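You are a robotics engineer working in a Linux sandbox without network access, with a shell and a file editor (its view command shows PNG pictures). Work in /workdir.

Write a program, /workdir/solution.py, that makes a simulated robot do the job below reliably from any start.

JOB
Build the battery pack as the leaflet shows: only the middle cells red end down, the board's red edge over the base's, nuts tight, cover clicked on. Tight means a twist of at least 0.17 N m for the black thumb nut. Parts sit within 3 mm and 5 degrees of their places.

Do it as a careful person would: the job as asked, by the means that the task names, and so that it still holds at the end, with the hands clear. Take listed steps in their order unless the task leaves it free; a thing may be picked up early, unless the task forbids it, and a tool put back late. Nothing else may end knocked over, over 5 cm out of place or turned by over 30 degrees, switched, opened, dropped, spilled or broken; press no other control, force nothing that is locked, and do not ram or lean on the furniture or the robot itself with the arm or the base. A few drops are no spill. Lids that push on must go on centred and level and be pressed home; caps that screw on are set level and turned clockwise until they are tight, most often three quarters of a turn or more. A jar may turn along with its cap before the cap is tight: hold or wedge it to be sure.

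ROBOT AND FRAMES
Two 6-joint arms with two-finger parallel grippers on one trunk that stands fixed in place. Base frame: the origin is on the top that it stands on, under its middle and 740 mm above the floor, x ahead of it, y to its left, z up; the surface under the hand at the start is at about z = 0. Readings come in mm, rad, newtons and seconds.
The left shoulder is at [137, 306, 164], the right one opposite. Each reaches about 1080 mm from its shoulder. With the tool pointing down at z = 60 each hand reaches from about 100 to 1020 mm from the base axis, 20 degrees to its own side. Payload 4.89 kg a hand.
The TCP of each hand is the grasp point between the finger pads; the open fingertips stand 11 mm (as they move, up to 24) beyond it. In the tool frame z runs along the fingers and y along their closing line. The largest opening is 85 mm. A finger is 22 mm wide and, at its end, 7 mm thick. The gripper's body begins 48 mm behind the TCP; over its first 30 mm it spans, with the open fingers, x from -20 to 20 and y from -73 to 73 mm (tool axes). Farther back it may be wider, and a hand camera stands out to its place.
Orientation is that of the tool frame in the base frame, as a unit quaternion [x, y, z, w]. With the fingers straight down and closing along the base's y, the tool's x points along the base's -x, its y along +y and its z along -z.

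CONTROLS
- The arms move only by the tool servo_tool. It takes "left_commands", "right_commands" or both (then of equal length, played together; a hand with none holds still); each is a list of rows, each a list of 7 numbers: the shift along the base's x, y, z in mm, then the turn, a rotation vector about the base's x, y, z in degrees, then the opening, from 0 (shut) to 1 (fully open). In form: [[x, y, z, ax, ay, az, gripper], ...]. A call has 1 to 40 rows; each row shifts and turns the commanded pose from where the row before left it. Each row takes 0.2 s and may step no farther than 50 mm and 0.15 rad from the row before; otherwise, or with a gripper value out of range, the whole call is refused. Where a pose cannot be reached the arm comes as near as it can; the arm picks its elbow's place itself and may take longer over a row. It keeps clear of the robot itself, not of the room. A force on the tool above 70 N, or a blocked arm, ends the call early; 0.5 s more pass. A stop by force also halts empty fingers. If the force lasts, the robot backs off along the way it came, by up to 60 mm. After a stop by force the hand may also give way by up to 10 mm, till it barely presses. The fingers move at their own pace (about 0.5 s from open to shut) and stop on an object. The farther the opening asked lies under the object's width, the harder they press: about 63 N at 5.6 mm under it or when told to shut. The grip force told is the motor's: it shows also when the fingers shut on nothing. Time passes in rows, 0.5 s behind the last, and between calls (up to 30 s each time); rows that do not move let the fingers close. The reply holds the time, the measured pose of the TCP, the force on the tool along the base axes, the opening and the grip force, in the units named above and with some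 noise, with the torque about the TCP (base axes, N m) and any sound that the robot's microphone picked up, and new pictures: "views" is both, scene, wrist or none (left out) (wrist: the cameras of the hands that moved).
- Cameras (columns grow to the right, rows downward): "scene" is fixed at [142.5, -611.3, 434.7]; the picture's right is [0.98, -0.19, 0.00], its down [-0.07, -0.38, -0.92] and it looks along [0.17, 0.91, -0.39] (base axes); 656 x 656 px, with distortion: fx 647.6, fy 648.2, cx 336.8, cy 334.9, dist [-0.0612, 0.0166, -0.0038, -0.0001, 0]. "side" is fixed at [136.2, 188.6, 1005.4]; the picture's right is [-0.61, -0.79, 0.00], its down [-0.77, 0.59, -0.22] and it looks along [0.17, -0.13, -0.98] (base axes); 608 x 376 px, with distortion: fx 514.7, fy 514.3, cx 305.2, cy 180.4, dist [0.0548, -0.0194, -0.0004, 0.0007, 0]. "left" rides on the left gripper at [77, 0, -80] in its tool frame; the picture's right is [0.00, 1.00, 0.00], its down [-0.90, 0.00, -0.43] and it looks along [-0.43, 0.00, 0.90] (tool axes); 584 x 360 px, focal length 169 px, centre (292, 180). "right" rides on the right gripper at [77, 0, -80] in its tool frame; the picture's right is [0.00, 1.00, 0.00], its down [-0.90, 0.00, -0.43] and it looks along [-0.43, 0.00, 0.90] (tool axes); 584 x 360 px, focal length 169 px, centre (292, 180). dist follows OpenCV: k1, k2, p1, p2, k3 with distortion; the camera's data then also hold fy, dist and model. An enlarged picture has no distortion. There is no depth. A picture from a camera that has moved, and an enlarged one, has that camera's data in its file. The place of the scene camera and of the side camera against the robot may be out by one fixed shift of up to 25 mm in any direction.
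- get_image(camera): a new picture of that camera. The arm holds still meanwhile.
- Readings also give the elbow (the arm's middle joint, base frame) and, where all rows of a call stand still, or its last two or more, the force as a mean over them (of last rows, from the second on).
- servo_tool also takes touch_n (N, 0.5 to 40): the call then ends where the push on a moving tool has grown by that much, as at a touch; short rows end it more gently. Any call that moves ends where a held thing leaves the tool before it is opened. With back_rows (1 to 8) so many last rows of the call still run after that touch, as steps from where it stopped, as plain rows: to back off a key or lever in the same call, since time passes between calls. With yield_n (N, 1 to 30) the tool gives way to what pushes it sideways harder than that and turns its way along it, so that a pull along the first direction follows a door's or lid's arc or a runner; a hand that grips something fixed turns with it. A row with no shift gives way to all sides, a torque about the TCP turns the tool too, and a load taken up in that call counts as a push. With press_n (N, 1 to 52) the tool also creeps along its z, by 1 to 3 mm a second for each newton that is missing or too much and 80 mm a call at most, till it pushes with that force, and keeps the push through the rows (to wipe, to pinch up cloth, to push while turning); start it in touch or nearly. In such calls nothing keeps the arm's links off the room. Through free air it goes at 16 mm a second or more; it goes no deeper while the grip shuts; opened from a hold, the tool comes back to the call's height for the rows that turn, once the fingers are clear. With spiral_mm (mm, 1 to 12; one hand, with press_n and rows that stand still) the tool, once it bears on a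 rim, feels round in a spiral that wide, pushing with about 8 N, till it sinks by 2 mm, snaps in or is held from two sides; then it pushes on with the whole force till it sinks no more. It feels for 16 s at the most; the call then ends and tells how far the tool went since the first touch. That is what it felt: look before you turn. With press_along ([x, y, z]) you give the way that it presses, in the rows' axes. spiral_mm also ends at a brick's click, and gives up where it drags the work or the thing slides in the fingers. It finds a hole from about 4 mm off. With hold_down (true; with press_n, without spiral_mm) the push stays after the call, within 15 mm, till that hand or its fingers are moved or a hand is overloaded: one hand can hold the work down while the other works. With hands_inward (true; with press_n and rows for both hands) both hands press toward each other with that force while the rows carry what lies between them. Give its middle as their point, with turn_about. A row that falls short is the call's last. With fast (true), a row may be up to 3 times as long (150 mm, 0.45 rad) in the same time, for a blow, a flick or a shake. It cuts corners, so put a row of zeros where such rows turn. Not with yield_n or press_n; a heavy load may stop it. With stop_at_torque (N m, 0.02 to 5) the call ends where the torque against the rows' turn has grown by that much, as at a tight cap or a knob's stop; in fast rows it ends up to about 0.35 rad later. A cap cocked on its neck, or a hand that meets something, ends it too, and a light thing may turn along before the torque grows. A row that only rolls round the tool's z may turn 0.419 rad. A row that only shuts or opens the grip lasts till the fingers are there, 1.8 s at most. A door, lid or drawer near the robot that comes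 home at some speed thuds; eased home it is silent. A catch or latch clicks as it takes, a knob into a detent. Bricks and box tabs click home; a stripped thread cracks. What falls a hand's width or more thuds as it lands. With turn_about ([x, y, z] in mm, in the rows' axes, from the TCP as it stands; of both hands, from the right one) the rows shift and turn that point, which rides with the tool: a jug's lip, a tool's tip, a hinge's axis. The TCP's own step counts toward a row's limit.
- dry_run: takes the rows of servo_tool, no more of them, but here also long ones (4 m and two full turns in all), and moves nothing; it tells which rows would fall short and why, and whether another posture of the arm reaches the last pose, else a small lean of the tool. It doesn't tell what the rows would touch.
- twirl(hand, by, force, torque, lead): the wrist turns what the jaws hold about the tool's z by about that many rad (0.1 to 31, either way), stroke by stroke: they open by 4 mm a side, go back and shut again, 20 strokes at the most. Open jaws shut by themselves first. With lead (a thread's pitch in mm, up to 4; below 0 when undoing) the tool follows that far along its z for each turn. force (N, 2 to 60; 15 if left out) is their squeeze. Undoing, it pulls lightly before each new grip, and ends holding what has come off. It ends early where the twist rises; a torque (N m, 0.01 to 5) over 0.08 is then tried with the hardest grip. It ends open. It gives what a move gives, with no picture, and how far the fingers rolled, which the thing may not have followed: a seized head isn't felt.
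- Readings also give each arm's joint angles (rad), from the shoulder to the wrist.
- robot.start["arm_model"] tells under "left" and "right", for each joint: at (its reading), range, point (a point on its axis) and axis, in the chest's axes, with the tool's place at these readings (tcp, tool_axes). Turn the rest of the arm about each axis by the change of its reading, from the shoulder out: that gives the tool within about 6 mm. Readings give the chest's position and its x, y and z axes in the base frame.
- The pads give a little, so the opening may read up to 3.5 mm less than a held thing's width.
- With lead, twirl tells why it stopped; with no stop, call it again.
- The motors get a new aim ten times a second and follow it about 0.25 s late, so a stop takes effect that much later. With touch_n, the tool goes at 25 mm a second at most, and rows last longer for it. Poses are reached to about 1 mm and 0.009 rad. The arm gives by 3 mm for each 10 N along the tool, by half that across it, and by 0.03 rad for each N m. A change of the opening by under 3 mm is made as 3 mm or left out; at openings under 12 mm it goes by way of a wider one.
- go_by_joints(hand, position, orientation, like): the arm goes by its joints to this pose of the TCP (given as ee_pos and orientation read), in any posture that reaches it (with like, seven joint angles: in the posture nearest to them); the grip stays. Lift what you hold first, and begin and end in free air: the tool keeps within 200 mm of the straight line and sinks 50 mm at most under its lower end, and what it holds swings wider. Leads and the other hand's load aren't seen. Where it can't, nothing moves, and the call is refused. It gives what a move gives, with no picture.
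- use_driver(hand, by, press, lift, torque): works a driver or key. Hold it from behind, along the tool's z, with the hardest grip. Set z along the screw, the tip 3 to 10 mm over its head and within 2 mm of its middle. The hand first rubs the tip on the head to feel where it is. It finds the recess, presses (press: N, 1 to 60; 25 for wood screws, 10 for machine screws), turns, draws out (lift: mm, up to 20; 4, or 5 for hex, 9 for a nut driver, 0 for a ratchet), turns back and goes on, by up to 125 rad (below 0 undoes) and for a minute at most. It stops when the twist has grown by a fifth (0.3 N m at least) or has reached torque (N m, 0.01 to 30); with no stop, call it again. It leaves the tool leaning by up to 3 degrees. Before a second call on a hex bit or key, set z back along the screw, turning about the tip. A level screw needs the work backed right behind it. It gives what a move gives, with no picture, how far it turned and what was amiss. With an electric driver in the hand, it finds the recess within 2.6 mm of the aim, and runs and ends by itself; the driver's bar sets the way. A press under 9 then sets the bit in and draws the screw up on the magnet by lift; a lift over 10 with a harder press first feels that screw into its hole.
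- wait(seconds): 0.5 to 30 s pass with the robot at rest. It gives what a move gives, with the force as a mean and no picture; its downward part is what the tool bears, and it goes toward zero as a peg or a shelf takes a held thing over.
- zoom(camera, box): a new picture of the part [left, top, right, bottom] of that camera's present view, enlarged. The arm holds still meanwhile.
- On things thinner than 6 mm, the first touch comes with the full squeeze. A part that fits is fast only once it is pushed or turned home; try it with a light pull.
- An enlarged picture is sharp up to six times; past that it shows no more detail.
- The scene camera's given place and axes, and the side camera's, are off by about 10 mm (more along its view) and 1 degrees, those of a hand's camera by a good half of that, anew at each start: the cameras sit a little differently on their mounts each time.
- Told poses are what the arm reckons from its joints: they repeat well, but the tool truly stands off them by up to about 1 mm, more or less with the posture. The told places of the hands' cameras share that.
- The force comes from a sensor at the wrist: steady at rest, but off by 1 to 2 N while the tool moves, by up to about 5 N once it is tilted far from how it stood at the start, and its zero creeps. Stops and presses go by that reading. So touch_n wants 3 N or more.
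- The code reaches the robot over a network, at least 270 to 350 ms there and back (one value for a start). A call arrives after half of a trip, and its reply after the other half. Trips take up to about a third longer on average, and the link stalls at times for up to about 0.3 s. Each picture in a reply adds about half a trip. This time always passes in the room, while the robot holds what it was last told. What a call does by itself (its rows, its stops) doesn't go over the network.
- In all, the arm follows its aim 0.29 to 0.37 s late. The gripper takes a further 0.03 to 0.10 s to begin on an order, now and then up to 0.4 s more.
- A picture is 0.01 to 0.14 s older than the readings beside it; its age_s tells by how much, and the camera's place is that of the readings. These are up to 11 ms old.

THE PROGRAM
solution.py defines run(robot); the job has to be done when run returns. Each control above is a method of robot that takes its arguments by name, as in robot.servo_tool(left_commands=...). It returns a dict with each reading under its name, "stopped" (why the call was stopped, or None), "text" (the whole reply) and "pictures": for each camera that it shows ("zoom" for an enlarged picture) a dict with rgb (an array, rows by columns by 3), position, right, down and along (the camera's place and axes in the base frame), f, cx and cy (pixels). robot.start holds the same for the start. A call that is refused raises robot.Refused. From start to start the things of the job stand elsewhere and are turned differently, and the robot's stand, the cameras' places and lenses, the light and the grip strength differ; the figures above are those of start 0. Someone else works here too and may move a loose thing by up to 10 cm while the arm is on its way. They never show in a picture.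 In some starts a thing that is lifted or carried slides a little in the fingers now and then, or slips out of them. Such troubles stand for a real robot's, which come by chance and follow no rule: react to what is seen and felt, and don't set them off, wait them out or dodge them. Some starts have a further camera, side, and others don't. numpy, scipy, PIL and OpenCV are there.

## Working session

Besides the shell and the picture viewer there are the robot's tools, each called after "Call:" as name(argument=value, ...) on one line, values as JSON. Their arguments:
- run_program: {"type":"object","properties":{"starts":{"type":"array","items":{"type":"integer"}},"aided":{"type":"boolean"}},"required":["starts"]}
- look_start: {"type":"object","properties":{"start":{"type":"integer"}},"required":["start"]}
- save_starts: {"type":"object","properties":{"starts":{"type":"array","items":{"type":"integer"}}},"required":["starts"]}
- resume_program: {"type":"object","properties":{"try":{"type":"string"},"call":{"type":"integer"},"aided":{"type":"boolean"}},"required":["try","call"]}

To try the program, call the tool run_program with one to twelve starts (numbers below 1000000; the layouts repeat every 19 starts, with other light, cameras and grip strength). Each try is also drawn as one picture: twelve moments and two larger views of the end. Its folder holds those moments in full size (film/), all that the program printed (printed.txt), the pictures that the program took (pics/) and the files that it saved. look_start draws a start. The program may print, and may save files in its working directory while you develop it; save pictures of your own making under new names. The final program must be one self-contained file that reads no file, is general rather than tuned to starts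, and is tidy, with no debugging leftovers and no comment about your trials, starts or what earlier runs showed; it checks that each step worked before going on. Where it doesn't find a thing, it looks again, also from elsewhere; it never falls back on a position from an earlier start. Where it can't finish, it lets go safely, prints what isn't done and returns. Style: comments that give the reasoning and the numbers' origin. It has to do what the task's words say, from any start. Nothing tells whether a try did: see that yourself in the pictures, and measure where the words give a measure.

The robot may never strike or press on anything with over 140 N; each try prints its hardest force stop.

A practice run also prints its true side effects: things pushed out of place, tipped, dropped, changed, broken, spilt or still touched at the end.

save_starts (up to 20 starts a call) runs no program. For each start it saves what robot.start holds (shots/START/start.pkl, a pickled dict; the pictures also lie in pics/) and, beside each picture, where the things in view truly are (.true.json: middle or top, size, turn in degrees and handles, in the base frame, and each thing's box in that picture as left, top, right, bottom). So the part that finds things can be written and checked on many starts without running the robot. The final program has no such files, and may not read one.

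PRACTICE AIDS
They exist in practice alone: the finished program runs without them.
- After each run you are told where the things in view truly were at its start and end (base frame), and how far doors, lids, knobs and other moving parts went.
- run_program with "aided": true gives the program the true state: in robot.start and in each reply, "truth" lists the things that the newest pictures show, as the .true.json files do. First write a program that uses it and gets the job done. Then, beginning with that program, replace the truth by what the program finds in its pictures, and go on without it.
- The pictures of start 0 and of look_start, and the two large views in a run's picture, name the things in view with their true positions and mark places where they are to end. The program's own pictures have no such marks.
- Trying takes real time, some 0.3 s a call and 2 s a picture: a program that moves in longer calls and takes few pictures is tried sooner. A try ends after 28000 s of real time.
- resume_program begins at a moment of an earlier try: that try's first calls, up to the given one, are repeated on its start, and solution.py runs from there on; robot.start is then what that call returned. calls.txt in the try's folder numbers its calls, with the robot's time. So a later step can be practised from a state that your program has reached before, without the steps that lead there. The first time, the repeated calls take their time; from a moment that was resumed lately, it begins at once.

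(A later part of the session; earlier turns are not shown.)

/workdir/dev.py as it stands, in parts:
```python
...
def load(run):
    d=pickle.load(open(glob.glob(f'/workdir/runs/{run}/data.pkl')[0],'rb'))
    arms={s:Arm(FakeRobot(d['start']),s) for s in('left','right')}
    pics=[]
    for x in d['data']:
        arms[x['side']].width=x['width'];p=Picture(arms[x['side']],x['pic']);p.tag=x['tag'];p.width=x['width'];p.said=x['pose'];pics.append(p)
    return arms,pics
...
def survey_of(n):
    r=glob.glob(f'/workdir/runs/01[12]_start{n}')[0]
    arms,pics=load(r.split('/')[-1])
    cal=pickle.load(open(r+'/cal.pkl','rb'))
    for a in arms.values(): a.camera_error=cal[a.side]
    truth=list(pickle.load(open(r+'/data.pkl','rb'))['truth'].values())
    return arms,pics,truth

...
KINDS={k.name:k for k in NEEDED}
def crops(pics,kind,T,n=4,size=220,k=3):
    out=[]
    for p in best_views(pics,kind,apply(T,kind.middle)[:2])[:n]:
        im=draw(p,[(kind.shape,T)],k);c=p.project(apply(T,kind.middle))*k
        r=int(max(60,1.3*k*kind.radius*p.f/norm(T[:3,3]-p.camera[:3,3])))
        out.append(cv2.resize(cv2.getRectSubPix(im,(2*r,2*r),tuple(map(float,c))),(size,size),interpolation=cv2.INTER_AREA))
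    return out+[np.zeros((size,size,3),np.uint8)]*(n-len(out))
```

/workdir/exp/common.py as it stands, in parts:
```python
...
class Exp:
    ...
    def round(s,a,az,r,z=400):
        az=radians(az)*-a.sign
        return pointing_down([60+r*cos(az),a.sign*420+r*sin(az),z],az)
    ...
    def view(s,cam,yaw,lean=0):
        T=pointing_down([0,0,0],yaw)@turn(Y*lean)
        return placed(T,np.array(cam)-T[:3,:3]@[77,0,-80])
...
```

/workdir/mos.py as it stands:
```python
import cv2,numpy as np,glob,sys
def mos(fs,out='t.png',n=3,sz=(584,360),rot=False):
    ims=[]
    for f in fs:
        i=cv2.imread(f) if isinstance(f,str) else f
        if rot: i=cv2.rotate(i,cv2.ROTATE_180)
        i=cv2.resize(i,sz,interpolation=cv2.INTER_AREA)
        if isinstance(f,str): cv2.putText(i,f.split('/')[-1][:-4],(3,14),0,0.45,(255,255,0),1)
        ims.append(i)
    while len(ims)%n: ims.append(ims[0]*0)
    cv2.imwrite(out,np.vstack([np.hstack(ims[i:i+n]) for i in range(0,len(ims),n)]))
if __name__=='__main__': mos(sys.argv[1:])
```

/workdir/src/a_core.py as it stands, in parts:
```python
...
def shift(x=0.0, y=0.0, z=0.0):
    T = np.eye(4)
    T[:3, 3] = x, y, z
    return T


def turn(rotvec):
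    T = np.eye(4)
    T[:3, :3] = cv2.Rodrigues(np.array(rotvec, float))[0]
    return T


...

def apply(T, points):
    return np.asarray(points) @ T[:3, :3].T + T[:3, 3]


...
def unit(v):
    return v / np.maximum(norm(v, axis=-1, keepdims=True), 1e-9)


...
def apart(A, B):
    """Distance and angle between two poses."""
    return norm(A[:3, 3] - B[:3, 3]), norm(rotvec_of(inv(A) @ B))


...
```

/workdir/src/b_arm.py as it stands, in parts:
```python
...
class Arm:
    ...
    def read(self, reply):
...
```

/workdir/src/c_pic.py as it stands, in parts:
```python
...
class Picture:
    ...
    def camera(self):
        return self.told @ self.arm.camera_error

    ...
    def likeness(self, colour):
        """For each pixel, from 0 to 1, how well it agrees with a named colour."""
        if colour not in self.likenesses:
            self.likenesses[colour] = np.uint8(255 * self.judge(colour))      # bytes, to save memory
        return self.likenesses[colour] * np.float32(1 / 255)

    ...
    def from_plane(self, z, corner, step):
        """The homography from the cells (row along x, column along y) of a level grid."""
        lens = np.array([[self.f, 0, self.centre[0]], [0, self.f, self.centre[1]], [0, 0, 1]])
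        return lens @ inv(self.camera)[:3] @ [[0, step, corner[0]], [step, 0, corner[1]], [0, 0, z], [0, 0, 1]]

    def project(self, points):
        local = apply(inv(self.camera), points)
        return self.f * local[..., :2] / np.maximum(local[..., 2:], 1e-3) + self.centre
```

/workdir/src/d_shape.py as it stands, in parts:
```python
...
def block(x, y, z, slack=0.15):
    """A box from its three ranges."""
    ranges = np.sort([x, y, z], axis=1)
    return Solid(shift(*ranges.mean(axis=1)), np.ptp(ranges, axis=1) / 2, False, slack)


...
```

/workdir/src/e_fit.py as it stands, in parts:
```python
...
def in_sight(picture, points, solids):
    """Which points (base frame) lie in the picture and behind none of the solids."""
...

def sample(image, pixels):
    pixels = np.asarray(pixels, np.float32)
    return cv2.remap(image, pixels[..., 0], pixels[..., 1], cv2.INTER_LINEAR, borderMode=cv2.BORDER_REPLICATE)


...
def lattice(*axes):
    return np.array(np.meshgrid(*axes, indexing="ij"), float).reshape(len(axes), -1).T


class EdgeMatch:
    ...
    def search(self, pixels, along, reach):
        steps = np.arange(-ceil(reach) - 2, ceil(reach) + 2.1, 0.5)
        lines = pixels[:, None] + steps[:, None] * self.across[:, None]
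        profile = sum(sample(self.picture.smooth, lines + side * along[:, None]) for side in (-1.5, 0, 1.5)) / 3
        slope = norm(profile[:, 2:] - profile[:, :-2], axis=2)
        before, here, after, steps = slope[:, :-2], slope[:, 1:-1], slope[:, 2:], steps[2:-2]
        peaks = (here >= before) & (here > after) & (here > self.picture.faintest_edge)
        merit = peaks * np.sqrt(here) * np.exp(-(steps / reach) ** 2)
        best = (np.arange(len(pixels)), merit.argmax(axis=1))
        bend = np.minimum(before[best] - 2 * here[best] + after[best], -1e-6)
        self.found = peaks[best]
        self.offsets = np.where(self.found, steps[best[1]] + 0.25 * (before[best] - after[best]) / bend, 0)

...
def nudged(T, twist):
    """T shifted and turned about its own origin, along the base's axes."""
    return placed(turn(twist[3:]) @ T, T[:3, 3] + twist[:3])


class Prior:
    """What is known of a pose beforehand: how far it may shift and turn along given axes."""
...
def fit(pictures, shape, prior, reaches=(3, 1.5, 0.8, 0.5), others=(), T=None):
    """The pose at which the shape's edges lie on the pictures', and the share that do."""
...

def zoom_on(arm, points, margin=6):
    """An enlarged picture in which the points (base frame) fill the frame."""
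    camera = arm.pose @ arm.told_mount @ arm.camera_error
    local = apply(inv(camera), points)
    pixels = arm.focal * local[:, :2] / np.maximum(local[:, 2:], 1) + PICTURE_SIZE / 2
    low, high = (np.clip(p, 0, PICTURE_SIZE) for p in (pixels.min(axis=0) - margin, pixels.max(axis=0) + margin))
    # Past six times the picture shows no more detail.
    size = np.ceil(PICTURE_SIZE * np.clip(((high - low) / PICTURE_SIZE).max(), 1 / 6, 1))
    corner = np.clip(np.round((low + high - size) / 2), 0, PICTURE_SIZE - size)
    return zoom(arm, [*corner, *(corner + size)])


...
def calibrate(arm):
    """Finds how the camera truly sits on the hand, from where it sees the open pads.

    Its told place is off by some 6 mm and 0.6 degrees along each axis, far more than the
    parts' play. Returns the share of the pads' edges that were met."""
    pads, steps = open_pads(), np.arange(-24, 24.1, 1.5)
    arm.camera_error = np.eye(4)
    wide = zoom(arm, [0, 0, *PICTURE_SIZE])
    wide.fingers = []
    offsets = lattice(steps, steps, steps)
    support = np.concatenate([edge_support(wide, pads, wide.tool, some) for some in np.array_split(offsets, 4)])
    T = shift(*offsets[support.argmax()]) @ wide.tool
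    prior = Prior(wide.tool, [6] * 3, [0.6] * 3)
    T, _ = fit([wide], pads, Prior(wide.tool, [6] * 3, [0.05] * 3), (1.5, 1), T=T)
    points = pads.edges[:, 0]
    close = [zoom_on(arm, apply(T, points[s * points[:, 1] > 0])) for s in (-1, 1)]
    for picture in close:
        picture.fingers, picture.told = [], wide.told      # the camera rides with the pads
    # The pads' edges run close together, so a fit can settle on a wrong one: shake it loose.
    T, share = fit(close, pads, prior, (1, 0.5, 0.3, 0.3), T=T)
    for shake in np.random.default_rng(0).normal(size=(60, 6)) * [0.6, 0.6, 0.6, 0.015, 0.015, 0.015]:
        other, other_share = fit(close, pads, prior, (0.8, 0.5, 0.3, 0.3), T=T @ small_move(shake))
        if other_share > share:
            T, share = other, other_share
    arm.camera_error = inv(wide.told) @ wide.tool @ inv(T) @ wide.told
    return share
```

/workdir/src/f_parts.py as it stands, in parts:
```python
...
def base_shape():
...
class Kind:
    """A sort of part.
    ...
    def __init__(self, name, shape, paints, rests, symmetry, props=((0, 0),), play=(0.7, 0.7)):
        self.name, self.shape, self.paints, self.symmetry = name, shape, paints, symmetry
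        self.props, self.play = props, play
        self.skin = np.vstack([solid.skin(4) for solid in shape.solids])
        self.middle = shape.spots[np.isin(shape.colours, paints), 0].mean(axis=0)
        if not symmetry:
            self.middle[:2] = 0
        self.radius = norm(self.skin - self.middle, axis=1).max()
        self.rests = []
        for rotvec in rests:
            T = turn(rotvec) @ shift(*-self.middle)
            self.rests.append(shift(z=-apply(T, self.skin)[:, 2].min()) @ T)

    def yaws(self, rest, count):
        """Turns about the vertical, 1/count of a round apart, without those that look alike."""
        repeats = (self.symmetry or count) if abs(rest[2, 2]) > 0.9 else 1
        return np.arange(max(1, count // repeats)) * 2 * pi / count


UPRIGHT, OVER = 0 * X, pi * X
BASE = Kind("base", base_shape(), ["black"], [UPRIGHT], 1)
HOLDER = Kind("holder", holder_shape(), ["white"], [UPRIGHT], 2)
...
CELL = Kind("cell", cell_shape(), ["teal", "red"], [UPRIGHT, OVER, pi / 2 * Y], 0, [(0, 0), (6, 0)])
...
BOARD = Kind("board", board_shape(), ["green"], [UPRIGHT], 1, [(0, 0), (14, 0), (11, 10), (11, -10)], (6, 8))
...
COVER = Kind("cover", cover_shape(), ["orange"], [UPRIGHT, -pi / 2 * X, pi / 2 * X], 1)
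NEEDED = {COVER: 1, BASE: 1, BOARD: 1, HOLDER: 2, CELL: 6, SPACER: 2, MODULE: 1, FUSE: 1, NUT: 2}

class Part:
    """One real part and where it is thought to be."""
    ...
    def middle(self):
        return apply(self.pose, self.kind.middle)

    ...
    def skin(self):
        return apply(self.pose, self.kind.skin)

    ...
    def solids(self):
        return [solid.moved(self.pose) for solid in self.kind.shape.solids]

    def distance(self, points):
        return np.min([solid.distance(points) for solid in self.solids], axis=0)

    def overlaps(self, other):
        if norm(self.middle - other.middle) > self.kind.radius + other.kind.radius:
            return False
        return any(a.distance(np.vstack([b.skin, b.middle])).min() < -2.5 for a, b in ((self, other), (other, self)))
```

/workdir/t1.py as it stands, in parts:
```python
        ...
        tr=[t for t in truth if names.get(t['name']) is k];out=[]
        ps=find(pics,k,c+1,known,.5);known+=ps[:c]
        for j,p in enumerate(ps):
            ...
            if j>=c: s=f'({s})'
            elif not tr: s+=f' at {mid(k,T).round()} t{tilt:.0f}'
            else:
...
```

View /workdir/t.png

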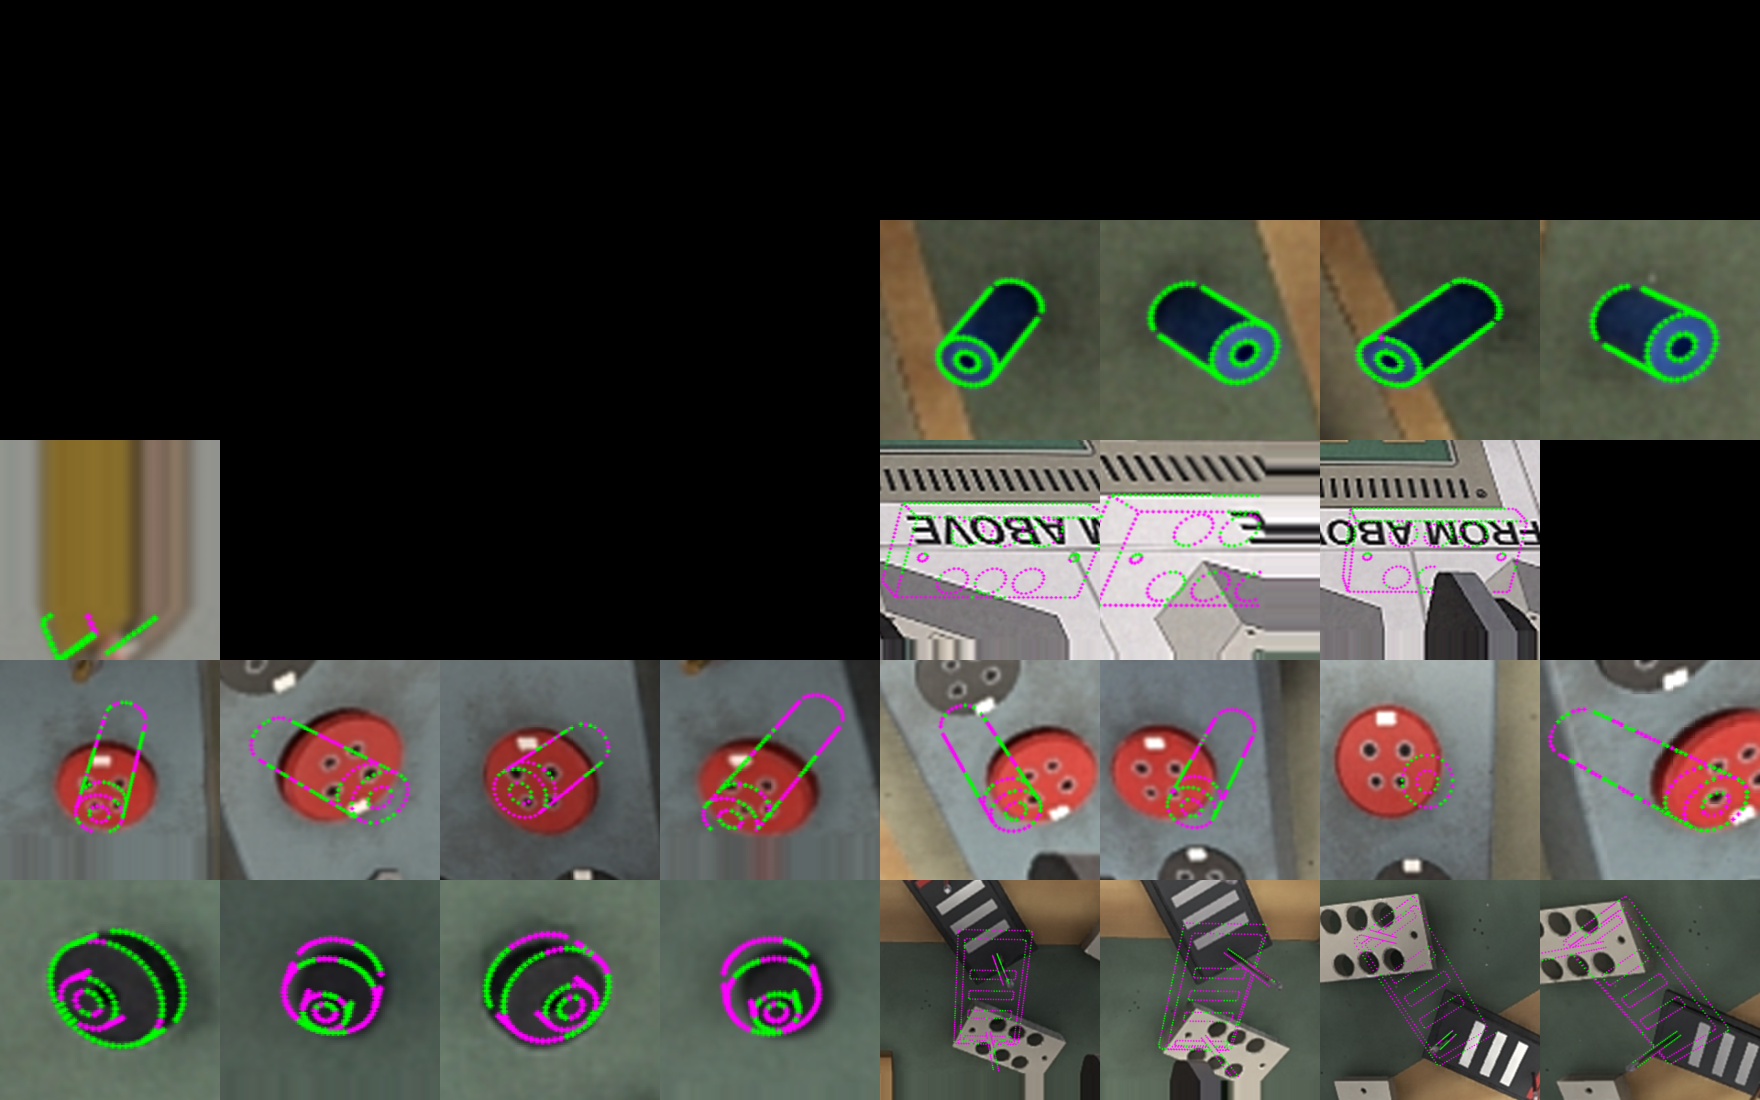

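```bash
cd /workdir && python - <<'E'
s=open('src/e_fit.py').read()
i=s.index("    # The pads' edges run close together");j=s.index("    arm.camera_error = inv(wide.told)")
s=s[:i]+'''    T, share = shaken_fit(close, pads, prior, (0.8, 0.5, 0.3, 0.3), [0.6] * 3 + [0.015] * 3, 60, T=T)
'''+s[j:]
s=s.replace('''def zoom_on(''','''def shaken_fit(pictures, shape, prior, reaches, shake, count, others=(), T=None):
    """Where edges run close together a fit can settle on a wrong one, so this one starts
    anew from shaken poses till nearly all edges are met."""
    T, share = fit(pictures, shape, prior, reaches, others, T)
    for twist in np.random.default_rng(0).normal(size=(count, 6)) * shake:
        if share > 0.96:
            break
        other, other_share = fit(pictures, shape, prior, reaches, others, nudged(T, twist))
        if other_share > share:
            T, share = other, other_share
    return T, share


def zoom_on(''')
s=s.replace('''def sample(image, pixels):
    pixels = np.asarray(pixels, np.float32)
    return cv2.remap(image, pixels[..., 0], pixels[..., 1], cv2.INTER_LINEAR, borderMode=cv2.BORDER_REPLICATE)''',
'''def sample(image, pixels, border=cv2.BORDER_CONSTANT):
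    pixels = np.asarray(pixels, np.float32)
    return cv2.remap(image, pixels[..., 0], pixels[..., 1], cv2.INTER_LINEAR, borderMode=border)''')
s=s.replace('''        profile = sum(sample(self.picture.smooth, lines + side * along[:, None]) for side in (-1.5, 0, 1.5)) / 3
''','''        profile = sum(sample(self.picture.smooth, lines + side * along[:, None], cv2.BORDER_REPLICATE)
                      for side in (-1.5, 0, 1.5)) / 3
''')
open('src/e_fit.py','w').write(s)

s=open('src/f_parts.py').read()
s=s.replace('BASE = Kind("base", base_shape(), ["black"]','BASE = Kind("base", base_shape(), ["red"]')
s=s.replace('''        self.middle = shape.spots[np.isin(shape.colours, paints), 0].mean(axis=0)
        if not symmetry:
            self.middle[:2] = 0
        self.radius = norm(self.skin - self.middle, axis=1).max()
        self.rests = []
        for rotvec in rests:
            T = turn(rotvec) @ shift(*-self.middle)
''','''        self.middle = (self.skin.min(axis=0) + self.skin.max(axis=0)) / 2
        self.radius = norm(self.skin - self.middle, axis=1).max()
        painted = shape.spots[np.isin(shape.colours, paints), 0]
        self.blot = (painted.min(axis=0) + painted.max(axis=0)) / 2 * [symmetry > 0, symmetry > 0, 1]
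        self.blot_width = np.sqrt(np.ptp(painted[:, :2], axis=0).prod())
        self.rests = []      # poses on the bench, with the blot of paint over the origin
        for rotvec in rests:
            T = turn(rotvec) @ shift(*-self.blot)
''')
s=s.replace("NEEDED = {COVER: 1, BASE: 1, BOARD: 1, HOLDER: 2, CELL: 6,","NEEDED = {COVER: 1, BOARD: 1, HOLDER: 2, CELL: 6, BASE: 1,")
s=s.replace('''        if norm(self.middle - other.middle) > self.kind.radius + other.kind.radius:
            return False
        return any(a.distance(np.vstack([b.skin, b.middle])).min() < -2.5 for a, b in ((self, other), (other, self)))
''','''        distance = norm(self.middle - other.middle)
        if distance > self.kind.radius + other.kind.radius:
            return False
        return distance < 12 or min(self.distance(other.skin).min(), other.distance(self.skin).min()) < -3
''')
open('src/f_parts.py','w').write(s)
E
cat > src/g_find.py <<'E'
# ---------------------------------------------------------------------------------------
# Finding parts: by paint first, then by shape
# ---------------------------------------------------------------------------------------

BENCH_CORNER, BENCH_SIZE = np.array([-60, -480]), np.array([700, 1080])
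RACK_TOP = 24


def on_grid(picture, image, z, step, outside=0):
    """An image of the picture's size, laid on a level grid over the bench."""
    rows, columns = (BENCH_SIZE / step).astype(int)
    return cv2.warpPerspective(image, picture.from_plane(z, BENCH_CORNER, step), (columns, rows),
                               flags=cv2.INTER_LINEAR | cv2.WARP_INVERSE_MAP, borderValue=(outside,) * 3)


def paint_of(picture, kind):
    return np.max([picture.likeness(colour) for colour in kind.paints], axis=0)


def paint_places(pictures, kind, step=3.0):
    """The points where the pictures agree best on a blot of the kind's paint, best first.

    Drawings on the leaflets have the same paints, but shift from view to view."""
    heights = sorted({round(apply(rest, kind.blot)[2] + kind.props[-1][0]) for rest in kind.rests})
    blur, layers = kind.blot_width / 4 / step, []
    for z in heights:
        votes = sum(on_grid(p, paint_of(p, kind), z, step) for p in pictures)
        views = sum(on_grid(p, np.ones(p.rgb.shape[:2], np.float32), z, step) for p in pictures)
        share = (votes / (views + 0.5)).astype(np.float32)
        layers.append(cv2.GaussianBlur(share, (0, 0), blur) - cv2.GaussianBlur(share, (0, 0), 3 * blur))
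    best = np.max(layers, axis=0)
    peaks = (best == ndimage.maximum_filter(best, int(4 * blur) + 3)) & (best > 0.02)
    points = np.c_[BENCH_CORNER + step * np.argwhere(peaks), np.take(heights, np.argmax(layers, axis=0)[peaks])]
    return points[np.argsort(-best[peaks])]


def best_views(pictures, kind, place, count=5):
    """The pictures that show the most of the kind's paint round a point, and the share of
    those that ought to show it that do."""
    reach = kind.blot_width * np.linspace(-0.5, 0.5, 7)
    points = lattice(reach, reach, [0]) + place
    pictures = [p for p in pictures if in_sight(p, points, ()).mean() > 0.75]
    if not pictures:
        return [], 0
    paints = np.array([sample(paint_of(p, kind), p.project(points)[None]).mean() for p in pictures])
    good = [pictures[i] for i in np.argsort(-paints) if paints[i] > 0.35 * paints.max()]
    return good[:count], len(good) / (len(pictures) + 0.5)


def racked(kind, poses):
    """Whether cells at these poses stand in the rack, which hides their feet."""
    return (kind is CELL) & (abs(apply(poses, kind.middle)[..., 2] - 38.5) < 3)


def hiding(kind, T):
    x, y, _ = T[:3, 3]
    return [block((x - 25, x + 25), (y - 25, y + 25), (0, RACK_TOP))] if racked(kind, T) else []


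def paint_support(pictures, kind, poses):
    """For each pose, how well the spots that face the cameras have their colours (-1 to 1).

    A spot that shows another of the part's colours counts against the pose: that tells a
    cell's ends apart, and the board's."""
    shape = kind.shape
    colours, total, weights = sorted(set(shape.colours)), 0, 1e-6
    floor = RACK_TOP * racked(kind, poses)[:, None] - 1
    for colour in colours:
        spots = shape.spots[shape.colours == colour]
        spots = spots[np.random.default_rng(0).permutation(len(spots))[:120]]
        points, normals = (spots[:, i] @ poses[:, :3, :3].transpose(0, 2, 1) for i in (0, 1))
        points = points + poses[:, None, :3, 3]
        found, facing = 0, 1e-6
        for picture in pictures:
            rivals = [picture.likeness(other) for other in colours if other != colour]
            image = picture.likeness(colour) - (np.max(rivals, axis=0) * 0.6 if rivals else 0)
            faces = (unit(picture.camera[:3, 3] - points) * normals).sum(axis=2) - 0.1
            faces = np.maximum(faces, 0) * (points[..., 2] > floor)
            found = found + (sample(image, picture.project(points)) * faces).sum(axis=1)
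            facing = facing + faces.sum(axis=1)
        weight = np.sqrt(facing * np.sum(shape.colours == colour) / len(spots))
        total, weights = total + weight * found / facing, weights + weight
    return total / weights


def resting_prior(kind, T):
    """A part may lie anywhere, but its height and tilt are known within its play."""
    drop, tilt = kind.play
    return Prior(T, [10, 10, drop], [tilt, tilt, 20])


def guesses_by_paint(pictures, kind, place):
    """Poses near a place that fit the paint: all ways of resting climb toward it."""
    lying = [(turn(Z * yaw) @ shift(z=z) @ turn(Y * radians(tilt)) @ rest, number)
             for number, rest in enumerate(kind.rests) for z, tilt in kind.props for yaw in kind.yaws(rest, 16)]
    guesses, ways = shift(*place[:2]) @ np.array([T for T, _ in lying]), np.array([way for _, way in lying])
    for step in (0.4, 0.25, 0.25, 0.12, 0.12, 0.06, 0.06, 0.03):
        tries = [shift(*xy * step * kind.radius) @ guesses for xy in lattice([0, -1, 1], [0, -1, 1])]
        pivots = np.array([shift(*point) for point in apply(guesses, kind.blot)])
        tries += [pivots @ turn(Z * angle) @ inv(pivots) @ guesses for angle in (-step, step)]
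        tries = np.stack(tries, axis=1)
        support = paint_support(pictures, kind, tries.reshape(-1, 4, 4)).reshape(len(tries), -1)
        guesses, support = tries[np.arange(len(tries)), support.argmax(axis=1)], support.max(axis=1)
        keep = np.argsort(-support)
        keep = keep[support[keep] > support.max() - 0.2 - step][:24]
        guesses, ways, support = guesses[keep], ways[keep], support[keep]
    distinct = []
    for T, way in zip(guesses[support > 0.25], ways):
        if all(apart(T, other)[0] > 3 or apart(T, other)[1] > 0.25 for other, _ in distinct):
            if sum(way == other for _, other in distinct) < 4:
                distinct.append((T, way))
    return [T for T, _ in distinct]


def locate(pictures, kind, place, others=()):
    """The pose near a point that explains the pictures best, and its merit: the shares of
    edges met and of paint found, and half the share of views that agree (2.5 at most)."""
    pictures, agreement = best_views(pictures, kind, place)
    reach = np.clip(kind.radius / 15, 1.5, 4)
    reaches, best = (reach, 0.6 * reach, 0.3 * reach, 0.5), (0, None, None)

    def judged(T, share, guess):
        return share + paint_support(pictures, kind, T[None])[0] + agreement / 2, T, guess
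    for guess in guesses_by_paint(pictures, kind, place) if pictures else []:
        result = fit(pictures, kind.shape, resting_prior(kind, guess), reaches, [*others, *hiding(kind, guess)])
        best = max(best, judged(*result, guess), key=lambda result: result[0])
    merit, T, guess = best
    if merit > 1.1:
        result = shaken_fit(pictures, kind.shape, resting_prior(kind, guess), reaches,
                            [reach, reach, 0, 0, 0, 0.07], 8, [*others, *hiding(kind, guess)], T)
        merit, T, _ = judged(*result, guess)
    return merit, T


def find(pictures, kind, count, known, least=1.5):
    """Up to so many parts of a kind that are none of the known parts, the surest first."""
    places, found = paint_places(pictures, kind), []
    for part in known:
        places = places[part.distance(places) > 2]
    for place in places[:2 * count + 5]:
        near = [part.solids[0] for part in known if norm(part.middle - place) < 200]
        merit, T = locate(pictures, kind, place, near)
        if merit > least:
            found.append((merit, Part(kind, T)))
    parts = []
    for merit, part in sorted(found, key=lambda pair: -pair[0]):
        part.merit = merit
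        if not any(part.overlaps(other) for other in [*known, *parts]):
            parts.append(part)
    return parts[:count]


E
python - <<'E'
s=open('/workdir/src/a_core.py').read()
s=s.replace('''def apply(T, points):
    return np.asarray(points) @ T[:3, :3].T + T[:3, 3]''','''def apply(T, points):
    """Many points moved by one pose, or one point by many."""
    return np.asarray(points) @ np.swapaxes(T[..., :3, :3], -1, -2) + T[..., :3, 3]''')
open('/workdir/src/a_core.py','w').write(s)
s=open('/workdir/dev.py').read()
s=s.replace("best_views(pics,kind,apply(T,kind.middle)[:2])[:n]","best_views(pics,kind,apply(T,kind.blot))[0][:n]")
open('/workdir/dev.py','w').write(s)
s=open('/workdir/t1.py').read()
s=s.replace("elif not tr: s+=","elif not tr or norm(e[i])>100: s+=").replace("known,.5)","known,.9)")
open('/workdir/t1.py','w').write(s)
E
export OMP_NUM_THREADS=1 OPENBLAS_NUM_THREADS=1; (python t1.py 19 20 21 22 23 24 25 26 27 28 > /tmp/a.txt 2>&1 &  python t1.py 29 30 31 32 33 34 35 36 37 > /tmp/b.txt 2>&1; wait); cat /tmp/a.txt /tmp/b.txt
```

```text
19 36s cover 1.77 at [474. 339.  64.] t0 (1.25) | board 1.99 | holder 2.36 2.32 (1.48) | cell 2.10 2.10 1.93 1.86 1.70 1.47 (1.33) | base 2.16 (1.08) | spacer 2.42 2.35 | module 2.14 | fuse 2.26 (1.53) | nut 2.40 2.34 (1.71)
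20 32s cover 1.83 at [478. 249.  64.] t2 (1.06) | board 2.06 | holder 2.32 2.30 (1.61) | cell 2.22 2.17 2.06 2.05 1.98 1.89 (1.26) | base 1.80 (0.98) | spacer 2.45 2.22 | module 2.14 | fuse 2.21 (1.16) | nut 2.41 2.40 (1.73)
21 33s cover 1.95 at [466. 303.  64.] t0 (1.26) | board 1.99 | holder 2.32 2.24 (1.61) | cell 2.19 2.07 2.05 2.05 1.98 1.89 (1.19) | base 1.97 (1.08) | spacer 2.45 2.18 | module 2.15 | fuse 2.36 | nut 2.41 2.40 (1.74)
22 31s cover 1.71 at [412. 246.  65.] t0 (1.13) | board 2.11 | holder 2.30 1.89 BAD e[-0.3  4.7 -0.5] t1 y-0 (1.59) | cell 2.27 2.21 2.05 2.00 1.86 1.56 (1.33) | base 2.22 (1.11) | spacer 2.42 2.13 | module 2.14 (1.27) | fuse 2.23 (1.16) | nut 2.43 2.41 (1.82)
23 32s cover 2.14 at [461. 255.  64.] t0 (1.08) | board 2.04 | holder 2.35 2.34 (1.60) | cell 2.30 2.24 2.19 2.18 2.07 2.04 (1.22) | base 2.19 (1.13) | spacer 2.42 2.37 (1.24) | module 2.22 | fuse 2.09 (1.44) | nut 2.43 2.43 (1.85)
24 34s cover 2.11 at [446. 402.  64.] t0 (1.24) | board 1.98 | holder 2.33 2.28 (1.58) | cell 2.22 2.10 2.07 2.07 2.05 2.03 (1.22) | base 1.86 (1.05) | spacer 2.36 2.33 | module 2.18 | fuse 2.11 (1.55) | nut 2.39 2.38 (1.76)
25 34s cover 1.73 at [461. 242.  66.] t1 (1.22) | board 2.10 | holder 2.32 2.09 (1.61) | cell 2.20 2.19 2.09 2.01 1.98 1.95 (1.34) | base 1.78 (1.10) | spacer 2.44 1.41 BAD e[ 0.9  7.6 -8.1] t90 y0 | module 2.04 | fuse 2.10 BAD e[-2.1 -1.2  0.1] t-0 y0 (1.27) | nut 2.42 2.39 (1.72)
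26 36s cover 2.10 at [400. 242.  35.] t90 (1.12) | board 2.23 | holder 2.32 2.27 (1.57) | cell 2.29 2.27 2.21 2.17 2.03 2.00 (1.28) | base 1.96 (1.14) | spacer 2.41 2.25 | module 2.25 (1.39) | fuse 2.24 (1.11) | nut 2.41 2.40 BAD e[-0.9  1.6 -0.9] t0 y0 (1.79)
27 31s cover 2.08 at [468. 166.  64.] t0 (1.17) | board 2.11 | holder 2.38 2.32 (1.49) | cell 2.27 2.16 2.12 2.11 1.84 1.78 (1.20) | base 2.27 (1.09) | spacer 2.39 2.07 | module 2.20 | fuse 2.19 | nut 2.41 2.40 (1.72)
28 31s cover 1.88 BAD e[ 0.2 -0.3 -2. ] t0 y180 (1.11) | board 1.96 | holder 2.32 2.23 (1.54) | cell 2.14 2.07 2.03 2.03 1.89 1.65 (1.29) | base 1.97 (1.15) | spacer 2.19 2.17 | module 2.06 | fuse 2.22 | nut 2.39 2.37 (1.74)
29 37s cover 2.07 at [412. 272.  64.] t0 (0.93) | board 1.89 | holder 2.28 2.00 (1.48) | cell 2.28 2.09 1.90 1.70 1.58 1.54 (1.25) | base 1.95 (0.99) | spacer 2.19 2.03 | module 2.12 (1.03) | fuse 1.61 (1.40) | nut 2.33 2.30 (1.73)
30 34s cover 1.89 at [414. 468.  35.] t90 | board 2.21 | holder 2.36 2.33 (1.54) | cell 2.24 2.22 2.18 2.11 1.94 1.53 (1.22) | base 2.05 (1.22) | spacer 2.36 2.22 | module 2.20 (1.16) | fuse 2.23 (1.63) | nut 2.41 2.40 (1.79)
31 35s cover 2.07 at [420. 277.  64.] t0 | board 2.20 | holder 2.33 2.31 (1.65) | cell 2.19 2.17 2.05 2.04 1.90 1.87 (1.24) | base 2.05 (1.24) | spacer 2.32 2.22 | module 2.27 (1.32) | fuse 2.23 (1.61) | nut 2.41 2.37 (1.81)
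32 34s cover 2.03 at [483. 215.  64.] t0 (1.19) | board 2.08 | holder 2.26 BAD e[1.2 2.  0.7] t0 y-0 2.15 (1.48) | cell 2.07 2.04 2.03 1.93 1.84 1.81 (1.17) | base 1.93 (1.12) | spacer 2.40 2.36 | module 2.15 | fuse 2.22 (0.91) | nut 2.43 2.30 (1.74)
33 28s cover 1.73 at [462. 152.  66.] t1 (1.25) | board 2.11 | holder 2.31 2.00 (1.46) | cell 2.15 2.12 2.08 2.07 1.86 1.78 (1.26) | base 2.13 (1.09) | spacer 2.44 2.20 | module 2.08 BAD e[6.2 2.2 0.3] t-0 y0 | fuse 2.23 (0.98) | nut 2.35 2.31 (1.80)
34 29s cover 2.14 at [459. 260.  64.] t0 (1.12) | board 2.16 | holder 2.32 2.28 (1.43) | cell 2.28 2.22 2.08 2.05 2.02 1.91 (1.28) | base 2.17 (0.98) | spacer 2.44 2.32 | module 2.19 | fuse 2.29 (1.39) | nut 2.41 2.35 (1.78)
35 31s cover 1.88 at [460. 263.  66.] t0 (1.17) | board 2.02 | holder 2.36 2.22 (1.58) | cell 2.22 2.20 2.04 2.00 1.99 BAD e[0.1 1.7 1.1] t1 y0 1.94 (1.28) | base 2.04 (1.07) | spacer 2.46 2.06 | module 2.11 | fuse 2.31 (0.91) | nut 2.42 2.32 (1.80)
36 31s cover 1.98 BAD e[1.7 1.3 0.2] t0 y180 (1.11) | board 2.18 | holder 2.32 2.09 (1.46) | cell 2.08 1.97 1.88 1.84 1.81 BAD e[2.6 0.5 0.8] t1 y0 1.57 BAD e[-1.  -2.1  1. ] t-1 y0 (1.26) | base 1.77 (0.98) | spacer 2.25 2.22 | module 1.85 BAD e[ 2.2 -7.6  0.5] t0 y0 | fuse 2.22 (1.34) | nut 2.16 BAD e[-1.7 -0.8 -0.8] t0 y0 2.15 (1.73)
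37 33s cover 2.16 at [463. 248.  64.] t0 (1.20) | board 2.07 | holder 2.36 2.34 (1.49) | cell 2.20 2.06 2.05 1.93 1.84 1.76 (1.43) | base 1.93 (1.17) | spacer 2.26 1.97 | module 2.18 | fuse 2.19 (1.48) | nut 2.43 2.32 (1.75)
```

```bash
cd /workdir && cat > t3.py <<'E'
from dev import *
ims=[]
for a in sys.argv[1:]:
    n,name,idx=a.split(',');n=int(n);idx=int(idx)
    arms,pics,truth=survey_of(n)
    T=[T for k,T in pickle.load(open(f'/tmp/known{n}.pkl','rb')) if k==name][idx]
    ims+=crops(pics,KINDS[name],T,n=5,size=350)
mos(ims,'t.png',n=5,sz=(350,350))
E
python t3.py 36,cover,0 20,cover,0 25,spacer,1 36,cell,5 29,fuse,0
```

```text
(no output)
```

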